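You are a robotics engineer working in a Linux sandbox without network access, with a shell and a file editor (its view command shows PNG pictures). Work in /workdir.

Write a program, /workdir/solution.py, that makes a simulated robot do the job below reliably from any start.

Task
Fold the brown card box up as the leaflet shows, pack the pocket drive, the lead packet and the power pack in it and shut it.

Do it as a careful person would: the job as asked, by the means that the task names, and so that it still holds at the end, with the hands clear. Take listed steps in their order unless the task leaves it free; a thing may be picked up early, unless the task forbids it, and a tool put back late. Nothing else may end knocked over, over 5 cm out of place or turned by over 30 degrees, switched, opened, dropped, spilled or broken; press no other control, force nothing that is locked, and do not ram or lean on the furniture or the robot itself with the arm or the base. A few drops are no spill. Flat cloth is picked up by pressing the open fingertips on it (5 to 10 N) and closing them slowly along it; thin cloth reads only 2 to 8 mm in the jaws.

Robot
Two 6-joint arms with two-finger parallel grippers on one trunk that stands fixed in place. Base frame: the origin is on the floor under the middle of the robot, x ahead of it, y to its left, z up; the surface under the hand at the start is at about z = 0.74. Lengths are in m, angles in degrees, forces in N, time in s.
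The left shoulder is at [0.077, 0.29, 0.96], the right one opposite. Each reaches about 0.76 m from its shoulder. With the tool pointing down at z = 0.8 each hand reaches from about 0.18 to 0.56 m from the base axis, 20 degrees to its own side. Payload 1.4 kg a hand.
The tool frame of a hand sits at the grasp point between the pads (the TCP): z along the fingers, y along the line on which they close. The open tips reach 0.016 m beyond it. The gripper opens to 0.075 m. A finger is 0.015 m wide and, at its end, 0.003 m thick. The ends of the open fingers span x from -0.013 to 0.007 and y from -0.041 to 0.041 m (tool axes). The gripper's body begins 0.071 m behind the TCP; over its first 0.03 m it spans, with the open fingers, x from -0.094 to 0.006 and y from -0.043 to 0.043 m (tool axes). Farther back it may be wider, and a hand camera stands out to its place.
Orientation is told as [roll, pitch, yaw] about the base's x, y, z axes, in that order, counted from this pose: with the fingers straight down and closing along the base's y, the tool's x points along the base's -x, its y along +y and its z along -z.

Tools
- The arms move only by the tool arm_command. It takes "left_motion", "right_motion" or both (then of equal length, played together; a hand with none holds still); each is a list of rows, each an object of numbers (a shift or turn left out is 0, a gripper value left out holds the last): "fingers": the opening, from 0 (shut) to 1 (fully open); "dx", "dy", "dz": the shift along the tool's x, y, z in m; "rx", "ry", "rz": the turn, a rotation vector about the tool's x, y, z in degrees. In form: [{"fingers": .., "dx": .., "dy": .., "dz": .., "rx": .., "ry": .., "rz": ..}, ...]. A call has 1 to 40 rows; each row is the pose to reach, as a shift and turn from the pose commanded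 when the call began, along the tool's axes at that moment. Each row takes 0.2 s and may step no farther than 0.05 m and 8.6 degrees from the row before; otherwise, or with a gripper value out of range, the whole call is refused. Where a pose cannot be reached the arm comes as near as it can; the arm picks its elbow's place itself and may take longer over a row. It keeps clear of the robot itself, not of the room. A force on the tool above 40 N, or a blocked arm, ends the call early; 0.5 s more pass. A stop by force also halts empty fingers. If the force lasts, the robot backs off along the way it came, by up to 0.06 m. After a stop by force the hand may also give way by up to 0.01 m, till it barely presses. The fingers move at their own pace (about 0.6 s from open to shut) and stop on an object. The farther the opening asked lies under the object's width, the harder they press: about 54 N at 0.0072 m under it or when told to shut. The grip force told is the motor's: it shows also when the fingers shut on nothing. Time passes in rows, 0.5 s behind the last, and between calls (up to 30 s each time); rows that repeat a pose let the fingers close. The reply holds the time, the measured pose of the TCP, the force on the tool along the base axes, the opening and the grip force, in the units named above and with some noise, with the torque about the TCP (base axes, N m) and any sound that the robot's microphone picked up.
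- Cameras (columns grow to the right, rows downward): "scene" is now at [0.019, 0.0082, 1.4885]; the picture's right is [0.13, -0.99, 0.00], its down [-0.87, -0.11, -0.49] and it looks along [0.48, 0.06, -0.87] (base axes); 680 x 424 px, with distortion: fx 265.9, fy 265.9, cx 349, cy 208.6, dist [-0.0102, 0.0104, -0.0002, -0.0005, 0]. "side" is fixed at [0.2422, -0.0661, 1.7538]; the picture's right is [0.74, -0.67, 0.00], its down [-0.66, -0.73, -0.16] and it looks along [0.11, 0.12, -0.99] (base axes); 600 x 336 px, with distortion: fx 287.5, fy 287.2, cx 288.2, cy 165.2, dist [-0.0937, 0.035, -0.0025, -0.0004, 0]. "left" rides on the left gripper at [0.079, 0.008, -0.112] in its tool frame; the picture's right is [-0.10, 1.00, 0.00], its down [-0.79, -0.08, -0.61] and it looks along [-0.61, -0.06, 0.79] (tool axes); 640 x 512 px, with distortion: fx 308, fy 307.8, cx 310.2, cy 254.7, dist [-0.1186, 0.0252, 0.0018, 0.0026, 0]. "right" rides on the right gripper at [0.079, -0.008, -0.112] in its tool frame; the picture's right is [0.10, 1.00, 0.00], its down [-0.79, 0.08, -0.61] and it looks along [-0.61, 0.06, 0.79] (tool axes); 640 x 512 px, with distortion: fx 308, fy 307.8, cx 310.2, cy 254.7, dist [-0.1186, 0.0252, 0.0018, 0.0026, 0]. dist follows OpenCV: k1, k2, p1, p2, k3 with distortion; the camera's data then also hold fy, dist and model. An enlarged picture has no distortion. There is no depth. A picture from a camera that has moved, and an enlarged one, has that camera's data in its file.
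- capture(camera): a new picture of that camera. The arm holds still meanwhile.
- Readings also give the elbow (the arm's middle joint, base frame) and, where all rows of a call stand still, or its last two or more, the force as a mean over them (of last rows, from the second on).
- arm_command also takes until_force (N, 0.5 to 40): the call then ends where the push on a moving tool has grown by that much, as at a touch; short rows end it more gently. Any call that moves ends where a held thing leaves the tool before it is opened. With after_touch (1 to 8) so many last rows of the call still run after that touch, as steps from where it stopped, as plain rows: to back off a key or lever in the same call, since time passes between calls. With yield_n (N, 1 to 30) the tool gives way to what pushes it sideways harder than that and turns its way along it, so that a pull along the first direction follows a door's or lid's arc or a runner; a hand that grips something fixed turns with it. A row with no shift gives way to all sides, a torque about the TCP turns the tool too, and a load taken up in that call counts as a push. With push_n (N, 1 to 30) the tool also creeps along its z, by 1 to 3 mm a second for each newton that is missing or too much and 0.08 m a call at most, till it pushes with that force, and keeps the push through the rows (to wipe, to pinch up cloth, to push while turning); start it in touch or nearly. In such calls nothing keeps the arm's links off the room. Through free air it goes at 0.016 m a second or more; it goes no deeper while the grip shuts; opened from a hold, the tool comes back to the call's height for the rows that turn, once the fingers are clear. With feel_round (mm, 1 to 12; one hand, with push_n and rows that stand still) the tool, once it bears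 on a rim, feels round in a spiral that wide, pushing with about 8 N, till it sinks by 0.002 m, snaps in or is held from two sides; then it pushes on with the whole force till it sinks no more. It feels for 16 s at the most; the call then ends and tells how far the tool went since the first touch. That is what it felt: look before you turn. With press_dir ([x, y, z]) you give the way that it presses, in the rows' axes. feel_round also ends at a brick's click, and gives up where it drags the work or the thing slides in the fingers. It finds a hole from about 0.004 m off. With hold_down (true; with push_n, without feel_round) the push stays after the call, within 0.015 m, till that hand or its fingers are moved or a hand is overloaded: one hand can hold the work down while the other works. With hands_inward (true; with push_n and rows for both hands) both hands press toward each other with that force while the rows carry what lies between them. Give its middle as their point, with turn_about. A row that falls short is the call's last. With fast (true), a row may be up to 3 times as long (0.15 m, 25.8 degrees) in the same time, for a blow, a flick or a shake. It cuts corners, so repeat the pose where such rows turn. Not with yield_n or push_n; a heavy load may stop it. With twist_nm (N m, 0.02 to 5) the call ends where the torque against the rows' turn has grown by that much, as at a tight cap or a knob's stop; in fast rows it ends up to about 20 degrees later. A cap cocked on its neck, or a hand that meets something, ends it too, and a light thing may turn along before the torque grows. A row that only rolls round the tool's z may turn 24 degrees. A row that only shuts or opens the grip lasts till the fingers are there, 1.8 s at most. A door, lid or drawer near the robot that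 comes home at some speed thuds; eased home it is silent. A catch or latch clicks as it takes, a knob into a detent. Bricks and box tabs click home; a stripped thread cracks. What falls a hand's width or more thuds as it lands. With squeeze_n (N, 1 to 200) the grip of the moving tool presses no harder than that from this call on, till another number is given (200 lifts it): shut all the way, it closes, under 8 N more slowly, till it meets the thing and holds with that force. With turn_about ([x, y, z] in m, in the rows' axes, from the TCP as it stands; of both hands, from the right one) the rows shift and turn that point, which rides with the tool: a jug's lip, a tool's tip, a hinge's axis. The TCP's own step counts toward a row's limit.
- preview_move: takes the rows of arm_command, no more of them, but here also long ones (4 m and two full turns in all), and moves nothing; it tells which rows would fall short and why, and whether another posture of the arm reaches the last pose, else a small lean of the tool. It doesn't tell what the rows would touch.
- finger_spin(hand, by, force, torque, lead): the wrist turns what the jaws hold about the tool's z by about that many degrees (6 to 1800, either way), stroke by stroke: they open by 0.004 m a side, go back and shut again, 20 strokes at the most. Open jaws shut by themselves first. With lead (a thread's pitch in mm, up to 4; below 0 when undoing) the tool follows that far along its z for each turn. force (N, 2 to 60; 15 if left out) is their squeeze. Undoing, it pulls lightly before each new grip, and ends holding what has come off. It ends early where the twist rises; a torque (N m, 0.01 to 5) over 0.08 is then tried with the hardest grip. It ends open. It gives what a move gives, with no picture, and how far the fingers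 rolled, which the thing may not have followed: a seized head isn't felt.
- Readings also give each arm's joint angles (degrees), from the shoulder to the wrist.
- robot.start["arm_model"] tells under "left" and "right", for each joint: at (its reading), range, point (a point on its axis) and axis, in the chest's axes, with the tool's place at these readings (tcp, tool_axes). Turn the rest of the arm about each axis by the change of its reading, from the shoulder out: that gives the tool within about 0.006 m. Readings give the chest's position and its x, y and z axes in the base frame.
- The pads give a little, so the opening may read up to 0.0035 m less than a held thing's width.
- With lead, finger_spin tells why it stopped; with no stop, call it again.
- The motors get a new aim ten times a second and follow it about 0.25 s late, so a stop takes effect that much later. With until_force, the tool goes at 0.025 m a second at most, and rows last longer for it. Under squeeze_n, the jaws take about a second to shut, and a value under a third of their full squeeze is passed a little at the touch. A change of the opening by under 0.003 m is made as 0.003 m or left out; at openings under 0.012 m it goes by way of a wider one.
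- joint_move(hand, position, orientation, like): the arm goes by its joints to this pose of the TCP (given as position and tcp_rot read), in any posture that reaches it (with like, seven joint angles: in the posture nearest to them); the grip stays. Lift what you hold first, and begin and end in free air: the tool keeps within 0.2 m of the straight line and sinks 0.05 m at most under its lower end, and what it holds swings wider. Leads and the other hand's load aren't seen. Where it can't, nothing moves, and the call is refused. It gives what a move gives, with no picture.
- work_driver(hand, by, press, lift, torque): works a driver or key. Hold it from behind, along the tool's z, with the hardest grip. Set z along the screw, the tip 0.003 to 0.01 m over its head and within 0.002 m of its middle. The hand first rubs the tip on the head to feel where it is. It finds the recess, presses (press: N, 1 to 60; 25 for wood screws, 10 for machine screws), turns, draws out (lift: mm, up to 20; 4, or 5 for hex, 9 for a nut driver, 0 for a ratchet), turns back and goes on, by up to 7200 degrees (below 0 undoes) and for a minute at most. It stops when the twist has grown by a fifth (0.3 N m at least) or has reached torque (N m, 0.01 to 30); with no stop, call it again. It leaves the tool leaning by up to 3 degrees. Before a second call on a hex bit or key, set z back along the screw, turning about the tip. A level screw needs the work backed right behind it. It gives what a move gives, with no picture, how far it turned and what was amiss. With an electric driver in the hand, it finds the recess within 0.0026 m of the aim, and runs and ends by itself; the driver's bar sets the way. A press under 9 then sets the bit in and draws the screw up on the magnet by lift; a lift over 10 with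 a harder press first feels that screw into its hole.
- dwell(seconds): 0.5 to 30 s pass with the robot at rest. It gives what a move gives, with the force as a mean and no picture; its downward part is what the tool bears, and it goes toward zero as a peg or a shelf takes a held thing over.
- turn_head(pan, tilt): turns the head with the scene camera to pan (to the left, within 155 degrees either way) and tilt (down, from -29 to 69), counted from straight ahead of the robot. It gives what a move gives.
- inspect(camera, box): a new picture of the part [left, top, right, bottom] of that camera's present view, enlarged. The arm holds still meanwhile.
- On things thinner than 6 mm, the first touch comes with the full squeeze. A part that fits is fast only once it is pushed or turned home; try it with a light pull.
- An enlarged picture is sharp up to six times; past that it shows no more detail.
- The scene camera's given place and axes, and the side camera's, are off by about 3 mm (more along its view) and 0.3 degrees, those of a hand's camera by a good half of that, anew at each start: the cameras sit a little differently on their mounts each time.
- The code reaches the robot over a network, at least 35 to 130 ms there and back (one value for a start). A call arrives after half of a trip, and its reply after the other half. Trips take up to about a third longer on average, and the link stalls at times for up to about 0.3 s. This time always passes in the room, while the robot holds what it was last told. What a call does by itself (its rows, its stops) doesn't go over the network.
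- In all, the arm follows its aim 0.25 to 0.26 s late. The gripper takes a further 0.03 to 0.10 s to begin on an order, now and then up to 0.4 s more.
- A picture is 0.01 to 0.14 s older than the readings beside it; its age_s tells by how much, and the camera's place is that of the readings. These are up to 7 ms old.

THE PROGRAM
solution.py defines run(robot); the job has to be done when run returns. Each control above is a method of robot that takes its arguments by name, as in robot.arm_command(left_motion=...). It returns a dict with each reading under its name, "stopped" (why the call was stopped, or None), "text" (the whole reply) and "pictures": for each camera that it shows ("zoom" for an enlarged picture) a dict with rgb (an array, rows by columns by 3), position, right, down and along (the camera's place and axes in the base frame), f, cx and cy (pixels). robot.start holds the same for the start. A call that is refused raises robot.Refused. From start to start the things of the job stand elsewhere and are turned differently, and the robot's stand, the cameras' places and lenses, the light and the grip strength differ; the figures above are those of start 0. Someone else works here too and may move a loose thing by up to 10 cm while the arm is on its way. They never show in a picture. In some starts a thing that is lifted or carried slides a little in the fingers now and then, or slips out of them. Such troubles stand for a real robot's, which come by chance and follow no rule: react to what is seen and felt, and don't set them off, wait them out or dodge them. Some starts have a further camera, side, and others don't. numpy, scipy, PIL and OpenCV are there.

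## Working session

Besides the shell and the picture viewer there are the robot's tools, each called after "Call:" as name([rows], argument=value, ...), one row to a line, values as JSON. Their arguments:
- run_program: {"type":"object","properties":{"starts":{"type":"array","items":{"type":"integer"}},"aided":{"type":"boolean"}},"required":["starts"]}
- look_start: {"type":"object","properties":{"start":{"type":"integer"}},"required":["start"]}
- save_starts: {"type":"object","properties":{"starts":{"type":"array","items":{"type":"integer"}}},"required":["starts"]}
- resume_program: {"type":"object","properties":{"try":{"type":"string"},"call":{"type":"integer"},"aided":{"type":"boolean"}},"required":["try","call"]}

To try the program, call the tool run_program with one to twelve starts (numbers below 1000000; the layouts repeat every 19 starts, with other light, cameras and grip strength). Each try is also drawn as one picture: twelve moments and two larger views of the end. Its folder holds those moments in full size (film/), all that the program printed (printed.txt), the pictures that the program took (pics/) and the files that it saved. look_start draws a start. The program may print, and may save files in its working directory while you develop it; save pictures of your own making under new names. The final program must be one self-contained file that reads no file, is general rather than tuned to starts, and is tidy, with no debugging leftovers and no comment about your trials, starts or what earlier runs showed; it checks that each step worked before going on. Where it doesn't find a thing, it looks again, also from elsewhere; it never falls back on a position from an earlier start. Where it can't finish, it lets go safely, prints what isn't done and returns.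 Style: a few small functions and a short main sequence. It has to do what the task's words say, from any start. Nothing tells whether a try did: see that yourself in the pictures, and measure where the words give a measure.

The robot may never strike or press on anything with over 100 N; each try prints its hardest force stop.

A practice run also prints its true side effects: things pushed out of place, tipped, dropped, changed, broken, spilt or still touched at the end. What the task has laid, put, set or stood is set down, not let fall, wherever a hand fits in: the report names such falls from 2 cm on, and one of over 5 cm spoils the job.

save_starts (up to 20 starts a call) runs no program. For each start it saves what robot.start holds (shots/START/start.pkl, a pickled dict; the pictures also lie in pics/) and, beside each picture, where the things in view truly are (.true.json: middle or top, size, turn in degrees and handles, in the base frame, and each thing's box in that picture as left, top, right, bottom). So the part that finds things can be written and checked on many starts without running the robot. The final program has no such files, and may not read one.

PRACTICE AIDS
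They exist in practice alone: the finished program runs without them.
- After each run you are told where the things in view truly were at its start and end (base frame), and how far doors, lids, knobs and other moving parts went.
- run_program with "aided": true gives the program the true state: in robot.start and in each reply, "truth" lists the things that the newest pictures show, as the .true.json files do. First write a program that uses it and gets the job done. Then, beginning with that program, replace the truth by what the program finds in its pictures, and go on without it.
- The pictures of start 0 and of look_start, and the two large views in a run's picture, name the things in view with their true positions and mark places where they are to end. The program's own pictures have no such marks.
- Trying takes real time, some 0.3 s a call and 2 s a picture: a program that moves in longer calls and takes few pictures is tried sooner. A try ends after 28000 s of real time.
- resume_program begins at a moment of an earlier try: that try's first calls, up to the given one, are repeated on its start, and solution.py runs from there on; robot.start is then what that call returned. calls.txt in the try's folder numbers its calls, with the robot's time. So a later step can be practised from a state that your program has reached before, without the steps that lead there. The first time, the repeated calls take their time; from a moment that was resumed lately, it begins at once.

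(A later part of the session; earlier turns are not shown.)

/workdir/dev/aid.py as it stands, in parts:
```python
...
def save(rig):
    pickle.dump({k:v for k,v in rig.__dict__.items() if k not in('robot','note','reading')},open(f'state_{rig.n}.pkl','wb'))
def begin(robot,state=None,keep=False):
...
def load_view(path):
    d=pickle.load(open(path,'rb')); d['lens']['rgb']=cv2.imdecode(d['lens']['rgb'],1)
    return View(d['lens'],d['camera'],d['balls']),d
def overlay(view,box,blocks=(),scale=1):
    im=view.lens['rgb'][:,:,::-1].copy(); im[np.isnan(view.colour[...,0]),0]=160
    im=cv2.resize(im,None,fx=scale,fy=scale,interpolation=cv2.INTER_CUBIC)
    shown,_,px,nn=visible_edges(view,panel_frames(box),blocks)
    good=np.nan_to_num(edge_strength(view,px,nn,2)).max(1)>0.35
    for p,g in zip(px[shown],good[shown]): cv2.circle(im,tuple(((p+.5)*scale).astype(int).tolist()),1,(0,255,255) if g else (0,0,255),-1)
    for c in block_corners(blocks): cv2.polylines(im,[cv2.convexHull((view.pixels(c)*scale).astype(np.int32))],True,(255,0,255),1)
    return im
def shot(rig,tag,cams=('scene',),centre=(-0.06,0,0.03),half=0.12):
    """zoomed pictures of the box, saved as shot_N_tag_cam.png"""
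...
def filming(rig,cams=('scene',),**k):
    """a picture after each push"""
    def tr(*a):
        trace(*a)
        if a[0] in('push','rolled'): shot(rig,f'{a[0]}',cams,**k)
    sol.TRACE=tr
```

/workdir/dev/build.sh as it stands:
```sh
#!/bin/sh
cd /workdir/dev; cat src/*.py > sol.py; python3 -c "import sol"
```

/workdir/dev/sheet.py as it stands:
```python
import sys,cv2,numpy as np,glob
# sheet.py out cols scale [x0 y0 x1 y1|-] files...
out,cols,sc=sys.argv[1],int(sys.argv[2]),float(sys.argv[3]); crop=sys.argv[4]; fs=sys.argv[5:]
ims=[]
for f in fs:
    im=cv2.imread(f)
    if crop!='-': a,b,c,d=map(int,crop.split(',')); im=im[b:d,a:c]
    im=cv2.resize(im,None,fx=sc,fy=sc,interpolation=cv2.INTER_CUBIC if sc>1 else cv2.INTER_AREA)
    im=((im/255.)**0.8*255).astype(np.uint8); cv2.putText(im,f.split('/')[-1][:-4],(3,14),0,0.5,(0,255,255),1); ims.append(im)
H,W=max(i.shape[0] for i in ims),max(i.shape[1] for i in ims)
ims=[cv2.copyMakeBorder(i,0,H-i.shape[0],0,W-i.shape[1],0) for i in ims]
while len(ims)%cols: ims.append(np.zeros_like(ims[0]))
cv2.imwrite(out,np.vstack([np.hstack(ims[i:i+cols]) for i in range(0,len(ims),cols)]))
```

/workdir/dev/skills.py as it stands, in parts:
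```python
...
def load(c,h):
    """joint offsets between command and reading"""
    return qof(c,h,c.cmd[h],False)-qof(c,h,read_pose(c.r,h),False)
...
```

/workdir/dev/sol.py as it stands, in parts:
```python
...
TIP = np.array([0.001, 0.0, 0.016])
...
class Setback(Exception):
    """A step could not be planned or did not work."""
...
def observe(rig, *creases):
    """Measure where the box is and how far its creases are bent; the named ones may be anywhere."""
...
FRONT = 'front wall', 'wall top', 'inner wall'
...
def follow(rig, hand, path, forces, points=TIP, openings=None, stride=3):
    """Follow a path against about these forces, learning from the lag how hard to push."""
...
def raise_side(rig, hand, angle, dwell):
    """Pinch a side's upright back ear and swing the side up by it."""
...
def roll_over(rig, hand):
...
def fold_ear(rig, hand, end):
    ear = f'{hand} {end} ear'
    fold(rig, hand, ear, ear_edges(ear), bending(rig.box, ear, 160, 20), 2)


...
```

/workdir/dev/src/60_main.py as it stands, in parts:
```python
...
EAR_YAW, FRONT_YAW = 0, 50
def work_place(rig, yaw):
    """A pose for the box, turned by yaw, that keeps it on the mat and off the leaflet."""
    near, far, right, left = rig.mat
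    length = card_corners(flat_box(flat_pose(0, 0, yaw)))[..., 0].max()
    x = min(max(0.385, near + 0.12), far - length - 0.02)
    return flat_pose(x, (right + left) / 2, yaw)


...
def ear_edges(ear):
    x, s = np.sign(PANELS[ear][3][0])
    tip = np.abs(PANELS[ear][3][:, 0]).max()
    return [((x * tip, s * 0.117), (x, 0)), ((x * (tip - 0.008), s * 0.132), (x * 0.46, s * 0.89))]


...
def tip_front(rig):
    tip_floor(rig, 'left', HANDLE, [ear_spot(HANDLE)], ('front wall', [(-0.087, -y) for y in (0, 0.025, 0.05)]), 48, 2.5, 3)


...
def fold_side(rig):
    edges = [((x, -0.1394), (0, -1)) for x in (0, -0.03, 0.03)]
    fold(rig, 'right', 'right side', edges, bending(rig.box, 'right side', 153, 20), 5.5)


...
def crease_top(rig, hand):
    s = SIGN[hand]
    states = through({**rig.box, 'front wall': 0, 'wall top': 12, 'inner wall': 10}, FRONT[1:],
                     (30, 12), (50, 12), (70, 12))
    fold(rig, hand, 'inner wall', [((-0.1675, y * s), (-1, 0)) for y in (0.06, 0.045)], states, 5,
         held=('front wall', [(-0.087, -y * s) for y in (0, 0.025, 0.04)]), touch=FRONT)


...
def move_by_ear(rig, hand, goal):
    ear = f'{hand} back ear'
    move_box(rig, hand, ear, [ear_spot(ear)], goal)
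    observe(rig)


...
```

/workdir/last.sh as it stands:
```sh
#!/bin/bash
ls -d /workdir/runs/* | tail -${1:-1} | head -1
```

```bash
cd /workdir; d=$(./last.sh); head -20 $d/printed.txt; python3 dev/sheet.py /tmp/s.png 4 0.55 - $d/shot_*scene.png
```

```text
  plan l lbe 32 up 2,72 cam -2,69 tip 71,108,59 | up 0,0 cam -63,77 tip 0,-113,2
72 SEEN 0.82 lbe=86 rs=25 at [324. -43.] -9.4
  plan r rs 20 up 3,-17 cam -98,18 tip 0,-138,6 | up 0,0 cam -87,-49 tip 0,25,2
81 SEEN 0.94 lbe=86 rbe=-10 rfe=-8 rs=83 at [324.2 -43.1] -9.3 TRUE rfe=-12
  plan r rfe 49 up 22,-31 cam -97,-19 tip -112,-110,25 | up -24,46 cam -87,-49 tip 0,0,3
90 SEEN 0.91 lbe=86 rbe=-11 rs=84 at [323.4 -41.4] -9.6
  plan r rbe 16 up 0,0 cam -99,-17 tip 107,-115,26 | up -6,34 cam -65,-72 tip 0,0,4
100 SEEN 0.85 lbe=87 rbe=91 rs=77 at [322.8 -41.1] -9.6
  plan l lbe 40 up 0,69 cam 0,72 tip 71,109,30 | up -46,-25 cam 61,-78 tip 0,0,4
110 SEEN 0.84 lbe=87 ls=52 rbe=91 rs=76 at [323.9 -41.4] -9.8
  plan l lfe 18 up -3,17 cam -35,-93 tip -115,123,17 | up 3,-17 cam -87,-49 tip 0,0,3
119 SEEN 0.87 lbe=88 lfe=92 ls=45 rbe=91 rs=75 wt=3 at [325.2 -40.6] -9.8
  plan l lbe 3 up 2,9 cam -3,100 tip 71,92,32 | False
124 SEEN 0.85 lbe=86 lfe=91 ls=44 rbe=91 rs=76 rw=3 wt=3 at [359.5 -50.4] 49.2
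  plan l lbe 39 up -13,45 cam 2,89 tip 65,89,57 | up -38,-33 cam -92,22 tip -87,0,4
SETBACK a hand was stopped: stopped in row 8 (right hand): the force on the tool passed its limit at 44 N (the readings are from after the stop); the commanded pose is now the measured one[ WARN:0@0.008] global loadsave.cpp:275 findDecoder imread_('/workdir/runs/026_start2/shot_*scene.png'): can't open/read file: check file path/integrity
Traceback (most recent call last):
  File "/workdir/dev/sheet.py", line 8, in <module>
    im=cv2.resize(im,None,fx=sc,fy=sc,interpolation=cv2.INTER_CUBIC if sc>1 else cv2.INTER_AREA)
cv2.error: OpenCV(4.12.0) /io/opencv/modules/imgproc/src/resize.cpp:4208: error: (-215:Assertion failed) !ssize.empty() in function 'resize'
```

View /workdir/runs/026_start2/film.png

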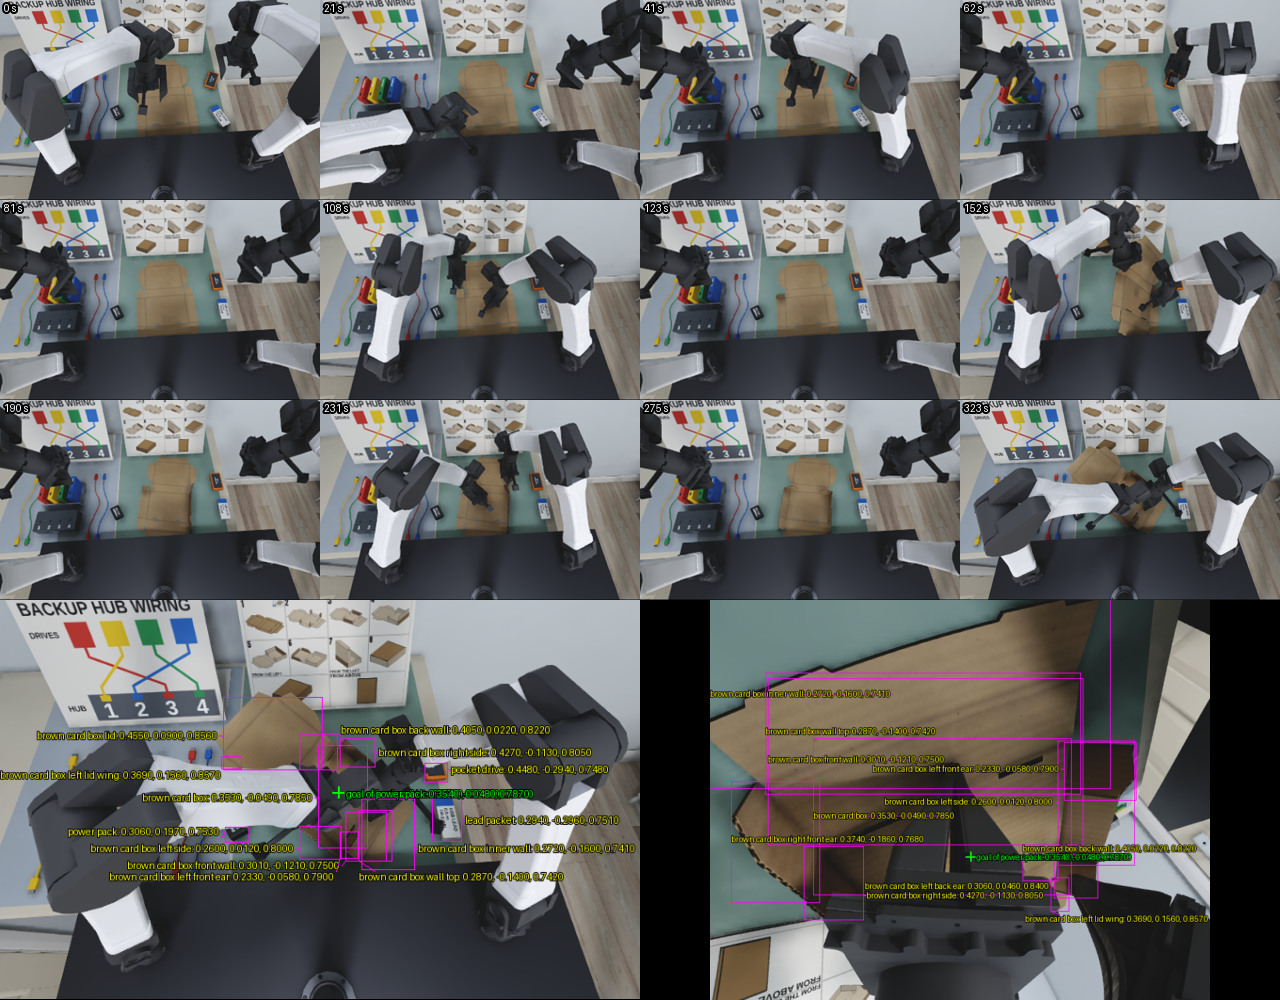

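```bash
cd /workdir; cat > dev/showviews.py <<'E'
"""showviews.py run n... : overlays of the three views that end at call n"""
import sys; sys.path.insert(0,'/workdir/dev')
from aid import *
d=sys.argv[1]; rows=[]
for n in map(int,sys.argv[2:]):
    st=pickle.load(open(f'{d}/state_{n}.pkl','rb')); row=[]
    for k in (2,1,0):
        v,_=load_view(f'{d}/view_{n-k:04d}.pkl'); im=overlay(v,st['box']); row.append(cv2.resize(im,(int(im.shape[1]*400/im.shape[0]),400),interpolation=cv2.INTER_AREA))
    rows.append(np.hstack(row))
cv2.imwrite('/tmp/s.png',np.vstack(rows))
E
python3 dev/showviews.py runs/026_start2 81 124
```

```text
(no output)
```

View /tmp/s.png

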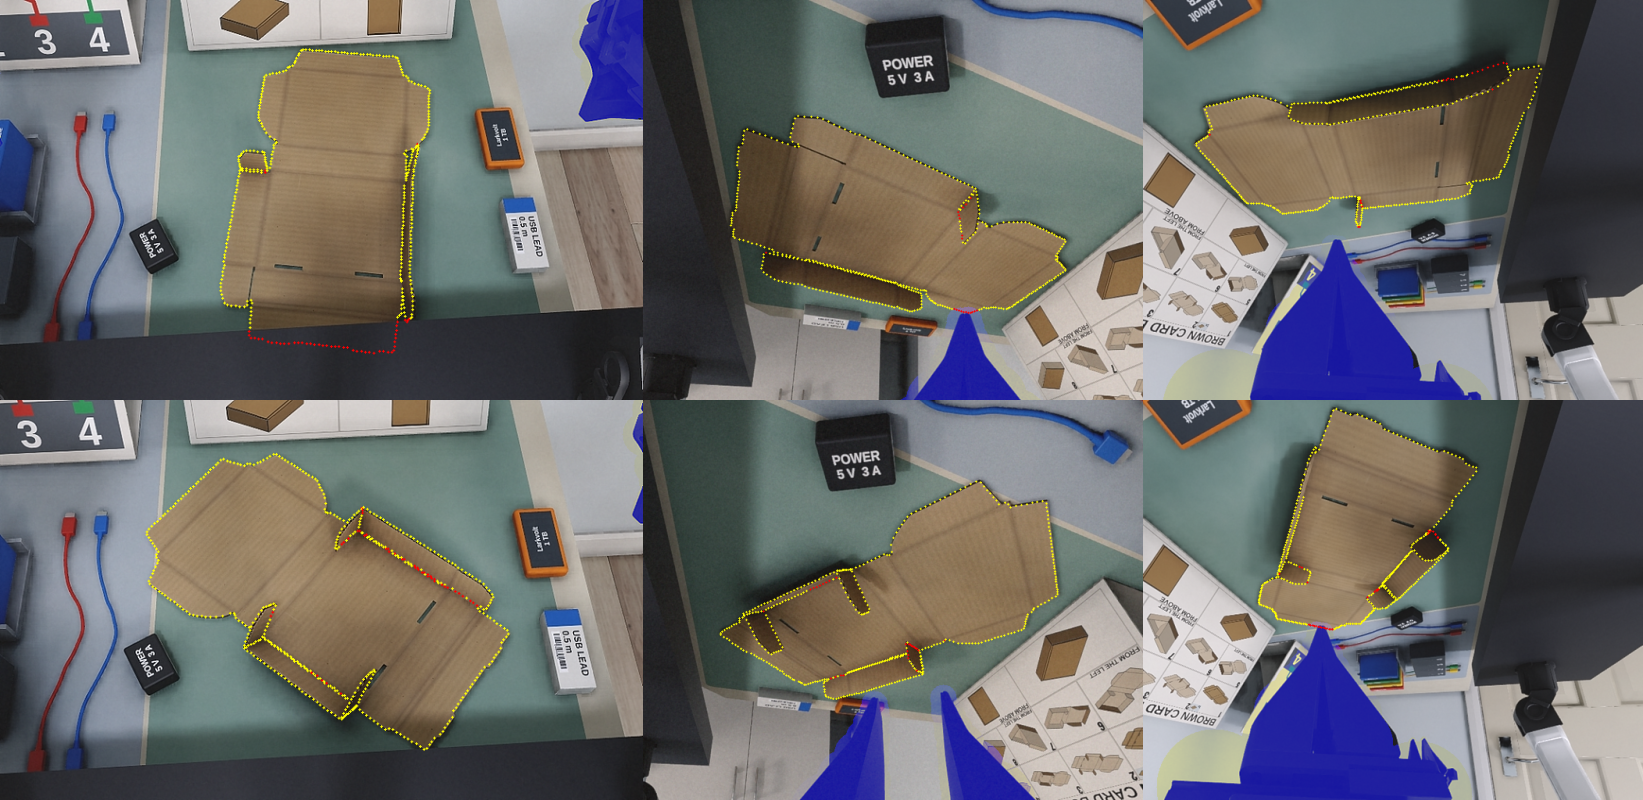

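```bash
cd /workdir; cat > solution.py <<'E'
import sys; sys.path.insert(0,'/workdir/dev')
from aid import *
import aid
def run(robot):
    rig=begin(robot,'/workdir/runs/026_start2/state_81.pkl',keep=True)
    aid.VERBOSE=True; filming(rig,('scene','right'),centre=(-0.07,-0.08,0.02),half=0.07)
    sol.follow.__defaults__=(TIP,None,1)
    try:
        fold_ear(rig,'right','front'); observe(rig,'right front ear')
    except Setback as e: print('SETBACK',e); save(rig)
E
```

```text
(no output)
```

Call:
resume_program(try="026_start2", call=81, aided=true)

```text
start 2: the program ran to its end; ended at 224 s after 35 calls; force stops 0; side effects: none; picture: runs/027_start2/film.png
truly, at the start (base frame, m): brown card box middle [0.31, -0.031, 0.741], turned -88.0 degrees; pocket drive middle [0.456, -0.272, 0.748], turned -26.0 degrees; brown card box inside top [0.312, -0.031, 0.743], turned -88.0 degrees; lead packet middle [0.261, -0.271, 0.751], turned -156.0 degrees; power pack middle [0.306, 0.197, 0.753], turned 28.0 degrees; brown card box left side middle [0.307, 0.087, 0.741], turned to 0.0 degrees (shut 90.0, open 0.0); brown card box left front ear middle [0.209, 0.084, 0.741], turned to -0.0 degrees (shut 90.0, open 0.0); brown card box front wall middle [0.214, -0.034, 0.741], turned to -0.0 degrees (shut 90.0, open 0.0); brown card box wall top middle [0.19, -0.034, 0.741], turned to -0.0 degrees (shut 90.0, open 0.0); brown card box inner wall middle [0.165, -0.035, 0.741], turned to 0.0 degrees (shut 90.0, open 0.0); brown card box right side middle [0.314, -0.149, 0.741], turned to 0.0 degrees (shut 90.0, open 0.0); brown card box left back ear middle [0.402, 0.09, 0.741], turned to 0.0 degrees (shut 90.0, open 0.0); brown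 card box right back ear middle [0.409, -0.146, 0.741], turned to 0.0 degrees (shut 90.0, open 0.0); brown card box back wall middle [0.406, -0.028, 0.741], turned to -0.0 degrees (shut 90.0, open 0.0); brown card box right front ear middle [0.216, -0.152, 0.741], turned to -0.0 degrees (shut 90.0, open 0.0); brown card box right lid wing middle [0.502, -0.134, 0.741], turned to 0.0 degrees (shut 90.0, open 0.0)
truly, at the end (base frame, m): brown card box middle [0.329, -0.041, 0.741], turned -99.0 degrees; pocket drive middle [0.448, -0.294, 0.748], turned 0.0 degrees; brown card box inside top [0.331, -0.042, 0.743], turned -99.0 degrees; lead packet middle [0.294, -0.296, 0.751], turned 180.0 degrees; power pack middle [0.306, 0.197, 0.753], turned 28.0 degrees; blue usb lead middle [0.355, 0.265, 0.743]; red usb lead middle [0.355, 0.307, 0.743]; brown card box right side middle [0.313, -0.139, 0.763], turned to 84.6 degrees (shut 90.0, open 0.0); blue usb plug middle [0.2, 0.278, 0.744], turned -90.0 degrees; red usb plug middle [0.2, 0.32, 0.744], turned -90.0 degrees; brown card box right back ear middle [0.405, -0.159, 0.762], turned to -11.9 degrees (shut 90.0, open 0.0); usb hub middle [0.273, 0.45, 0.764], turned -90.0 degrees; brown card box right front ear middle [0.216, -0.122, 0.763], turned to 1.8 degrees (shut 90.0, open 0.0); drive bank middle [0.412, 0.45, 0.785], turned -90.0 degrees; brown card box left front ear middle [0.252, 0.091, 0.742], turned to 0.0 degrees (shut 90.0, open 0.0); blue usb plug middle [0.51, 0.278, 0.744], turned -90.0 degrees
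truly, parts that move: brown card box left side turns from 90 (shut) to 0 (open) degrees: 0 at the start, -18.6 to 0.6 on the way, 0 at the end; brown card box left front ear turns from 90 (shut) to 0 (open) degrees: -0 at the start, -0 to -0 on the way, 0 at the end; brown card box front wall turns from 90 (shut) to 0 (open) degrees: -0 at the start, -7.4 to 1.8 on the way, 0.3 at the end; brown card box wall top turns from 90 (shut) to 0 (open) degrees: -0 at the start, -5.5 to 1.9 on the way, -0.1 at the end; brown card box inner wall turns from 90 (shut) to 0 (open) degrees: 0 at the start, 0 to 3.8 on the way, 0.6 at the end; brown card box right side turns from 90 (shut) to 0 (open) degrees: 0 at the start, 0 to 146.4 on the way, 84.6 at the end; brown card box left back ear turns from 90 (shut) to 0 (open) degrees: 0 at the start, 0 to 88.5 on the way, 88.3 at the end; brown card box right back ear turns from 90 (shut) to 0 (open) degrees: 0 at the start, -27.9 to 0.3 on the way, -11.9 at the end
  plan r rfe 49 up 22,-31 cam -97,-19 tip -112,-110,25 | up -24,46 cam -87,-49 tip 0,0,3
   push 0 [-2.1 -1.3  0. ] [ 0.3  0.7 -0. ]
84 push: TRUE lbe=88 rbe=-12 rs=90 box [3.8 0.7] 0
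   push 1 [-1.5  0.8  0.3] [ 0.4  0.4 -0.7]
87 push: TRUE lbe=88 rbe=-12 rfe=13 rs=96 box [3.8 0.7] 0
   push 2 [ 5.2 10.3  2.6] [ 0.3  0.6 -1.5]
90 push: TRUE lbe=88 rbe=-12 rfe=15 rs=99 box [3.6 1.7] 0
   push 3 [14.3 14.8  2.4] [ 1.3  2.  -0.8]
93 push: TRUE fw=-3 lbe=88 rbe=-12 rfe=15 rs=105 box [4.6 1.9] 0 (0.742, 1)
   push 4 [15.7 15.1 -0.2] [ 2.5  1.  -0.2]
96 push: TRUE fw=-7 iw=4 lbe=88 rbe=-12 rfe=16 rs=118 box [4.6 1.9] 0 (0.744, 2)
   push 5 [-10.7  -2.7   0.9] [ 2.6  0.6 -0.7]
99 push: TRUE lbe=88 rbe=-12 rs=85 box [4.4 2.8] 0
   push 6 [-2.8  0.1  0.9] [ 0.1  0.4 -1.2]
102 push: TRUE lbe=88 rbe=-12 rs=85 box [4.4 2.8] 0
   push 7 [2.3 0.5 0.1] [-0.8  0.1 -1. ]
105 push: TRUE lbe=88 rbe=-12 rs=85 box [4.4 2.8] 0
   push 8 [ 1.1  0.3 -0.4] [-0.4 -0.3  0.2]
108 push: TRUE lbe=88 rbe=-12 rs=85 box [4.4 2.8] 0
   push 8 [1.  0.4 0.2] [-0.2 -0.2  0. ]
111 push: TRUE lbe=88 rbe=-12 rs=85 box [4.4 2.8] 0
116 SEEN 0.94 lbe=86 rbe=-11 rfe=3 rs=84 at [324.5 -41.6] -9.5
```

```bash
cd /workdir; d=$(./last.sh); python3 dev/sheet.py /tmp/s.png 4 0.55 - $(ls $d/shot_*scene.png | head -8) $(ls $d/shot_*right.png | head -4)
```

```text
(no output)
```

```bash
cd /workdir
python3 - <<'E'
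p='/workdir/dev/src/60_main.py'; s=open(p).read()
s=s.replace("'right side', 153, 20), 5.5)","'right side', 140, 20), 5.5)")
s=s.replace("return [((x * tip, s * 0.117), (x, 0)),","return [((x * tip, s * 0.111), (x, 0)), ((x * tip, s * 0.117), (x, 0)),")
open(p,'w').write(s)
E
sh dev/build.sh; cat > solution.py <<'E'
import sys; sys.path.insert(0,'/workdir/dev')
from aid import *
import aid
def need(rig,name,angle):
    if rig.box[name]<angle: raise Setback(name)
def run(robot):
    rig=begin(robot,'/workdir/runs/026_start2/state_72.pkl',keep=True)
    try:
        fold_side(rig); observe(rig,'right side')
        for end in ('back','front'): fold_ear(rig,'right',end); observe(rig,f'right {end} ear'); need(rig,f'right {end} ear',70)
        raise_side(rig,'left',92,4); observe(rig,'left side')
        fold_ear(rig,'left','front'); observe(rig,'left front ear')
        move_by_ear(rig,'left',work_place(rig,FRONT_YAW))
        tip_front(rig); observe(rig,'front wall')
        crease_top(rig,'right'); observe(rig,'wall top')
        aid.VERBOSE=True; filming(rig,('scene',),centre=(0,0,0.03),half=0.13)
        roll_over(rig,'right'); shot(rig,'end',('scene','left','right')); observe(rig,*FRONT,'left side','right side')
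    except Setback as e: print('SETBACK',e); save(rig)
E
```

```text
(no output)
```

Call:
resume_program(try="026_start2", call=72, aided=true)

```text
start 2: the program ran to its end; ended at 241 s after 26 calls; force stops 0; side effects: none; picture: runs/028_start2/film.png
truly, at the start (base frame, m): brown card box middle [0.31, -0.031, 0.741], turned -88.0 degrees; pocket drive middle [0.456, -0.272, 0.748], turned -26.0 degrees; brown card box inside top [0.312, -0.031, 0.743], turned -88.0 degrees; lead packet middle [0.261, -0.271, 0.751], turned -156.0 degrees; power pack middle [0.306, 0.197, 0.753], turned 28.0 degrees; brown card box left side middle [0.307, 0.087, 0.741], turned to 0.0 degrees (shut 90.0, open 0.0); brown card box left front ear middle [0.209, 0.084, 0.741], turned to -0.0 degrees (shut 90.0, open 0.0); brown card box front wall middle [0.214, -0.034, 0.741], turned to -0.0 degrees (shut 90.0, open 0.0); brown card box wall top middle [0.19, -0.034, 0.741], turned to -0.0 degrees (shut 90.0, open 0.0); brown card box inner wall middle [0.165, -0.035, 0.741], turned to 0.0 degrees (shut 90.0, open 0.0); brown card box right side middle [0.314, -0.149, 0.741], turned to 0.0 degrees (shut 90.0, open 0.0); brown card box left back ear middle [0.402, 0.09, 0.741], turned to 0.0 degrees (shut 90.0, open 0.0); brown card box right back ear middle [0.409, -0.146, 0.741], turned to 0.0 degrees (shut 90.0, open 0.0); brown card box back wall middle [0.406, -0.028, 0.741], turned to -0.0 degrees (shut 90.0, open 0.0); brown card box right front ear middle [0.216, -0.152, 0.741], turned to -0.0 degrees (shut 90.0, open 0.0); brown card box right lid wing middle [0.502, -0.134, 0.741], turned to 0.0 degrees (shut 90.0, open 0.0)
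truly, at the end (base frame, m): brown card box middle [0.329, -0.043, 0.741], turned -99.0 degrees; pocket drive middle [0.448, -0.294, 0.748], turned 0.0 degrees; brown card box inside top [0.33, -0.044, 0.743], turned -99.0 degrees; lead packet middle [0.294, -0.296, 0.751], turned 180.0 degrees; power pack middle [0.306, 0.197, 0.753], turned 28.0 degrees; blue usb lead middle [0.355, 0.265, 0.743]; red usb lead middle [0.355, 0.307, 0.743]; brown card box right side middle [0.313, -0.142, 0.763], turned to 80.3 degrees (shut 90.0, open 0.0); blue usb plug middle [0.2, 0.278, 0.744], turned -90.0 degrees; red usb plug middle [0.2, 0.32, 0.744], turned -90.0 degrees; brown card box right back ear middle [0.386, -0.129, 0.767], turned to 91.9 degrees (shut 90.0, open 0.0); usb hub middle [0.273, 0.45, 0.764], turned -90.0 degrees; drive bank middle [0.412, 0.45, 0.785], turned -90.0 degrees; brown card box right front ear middle [0.218, -0.122, 0.764], turned to 11.3 degrees (shut 90.0, open 0.0); brown card box left front ear middle [0.251, 0.089, 0.742], turned to -0.0 degrees (shut 90.0, open 0.0); blue usb plug middle [0.51, 0.278, 0.744], turned -90.0 degrees
truly, parts that move: brown card box left side turns from 90 (shut) to 0 (open) degrees: 0 at the start, -18.6 to 0.6 on the way, 0 at the end; brown card box left front ear turns from 90 (shut) to 0 (open) degrees: -0 at the start, -0 to -0 on the way, -0 at the end; brown card box front wall turns from 90 (shut) to 0 (open) degrees: -0 at the start, -0 to 1.8 on the way, 0.2 at the end; brown card box wall top turns from 90 (shut) to 0 (open) degrees: -0 at the start, -5.5 to 0.2 on the way, 0.2 at the end; brown card box inner wall turns from 90 (shut) to 0 (open) degrees: 0 at the start, 0 to 0 on the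 way, -0 at the end; brown card box right side turns from 90 (shut) to 0 (open) degrees: 0 at the start, 0 to 138.3 on the way, 80.3 at the end; brown card box left back ear turns from 90 (shut) to 0 (open) degrees: 0 at the start, 0 to 88.5 on the way, 88.3 at the end; brown card box right back ear turns from 90 (shut) to 0 (open) degrees: 0 at the start, -8.2 to 160.8 on the way, 91.9 at the end
  plan r rs 21 up 3,-17 cam -98,18 tip 0,-138,6 | up -3,17 cam -87,-49 tip 0,0,3
80 SEEN 0.90 lbe=86 rs=79 at [323.7 -43. ] -9.4
  plan r rbe 16 up 0,0 cam -99,-16 tip 109,-111,26 | up -6,34 cam -66,-72 tip 0,0,4
89 SEEN 0.88 lbe=86 rbe=91 rs=70 at [324.  -42.8] -9.4
  plan r rfe 47 up 22,-31 cam -97,-19 tip -114,-115,24 | up -22,31 cam -87,-50 tip 0,0,3
98 SEEN 0.90 lbe=86 rbe=91 rfe=12 rs=79 at [323.8 -43.3] -9.4
SETBACK right front ear
```

```bash
cd /workdir; d=$(./last.sh); head -12 $d/printed.txt; python3 dev/sheet.py /tmp/s.png 4 0.55 - $d/shot_*scene.png
```

```text
  plan r rs 21 up 3,-17 cam -98,18 tip 0,-138,6 | up -3,17 cam -87,-49 tip 0,0,3
80 SEEN 0.90 lbe=86 rs=79 at [323.7 -43. ] -9.4
  plan r rbe 16 up 0,0 cam -99,-16 tip 109,-111,26 | up -6,34 cam -66,-72 tip 0,0,4
89 SEEN 0.88 lbe=86 rbe=91 rs=70 at [324.  -42.8] -9.4
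  plan r rfe 47 up 22,-31 cam -97,-19 tip -114,-115,24 | up -22,31 cam -87,-50 tip 0,0,3
98 SEEN 0.90 lbe=86 rbe=91 rfe=12 rs=79 at [323.8 -43.3] -9.4
SETBACK right front ear[ WARN:0@0.011] global loadsave.cpp:275 findDecoder imread_('/workdir/runs/028_start2/shot_*scene.png'): can't open/read file: check file path/integrity
Traceback (most recent call last):
  File "/workdir/dev/sheet.py", line 8, in <module>
    im=cv2.resize(im,None,fx=sc,fy=sc,interpolation=cv2.INTER_CUBIC if sc>1 else cv2.INTER_AREA)
cv2.error: OpenCV(4.12.0) /io/opencv/modules/imgproc/src/resize.cpp:4208: error: (-215:Assertion failed) !ssize.empty() in function 'resize'
```

```bash
cd /workdir; d=runs/027_start2; python3 dev/sheet.py /tmp/s.png 3 0.8 - $(ls $d/shot_*scene.png | head -6) $(ls $d/shot_*right.png | head -6|tail -5)
```

```text
(no output)
```

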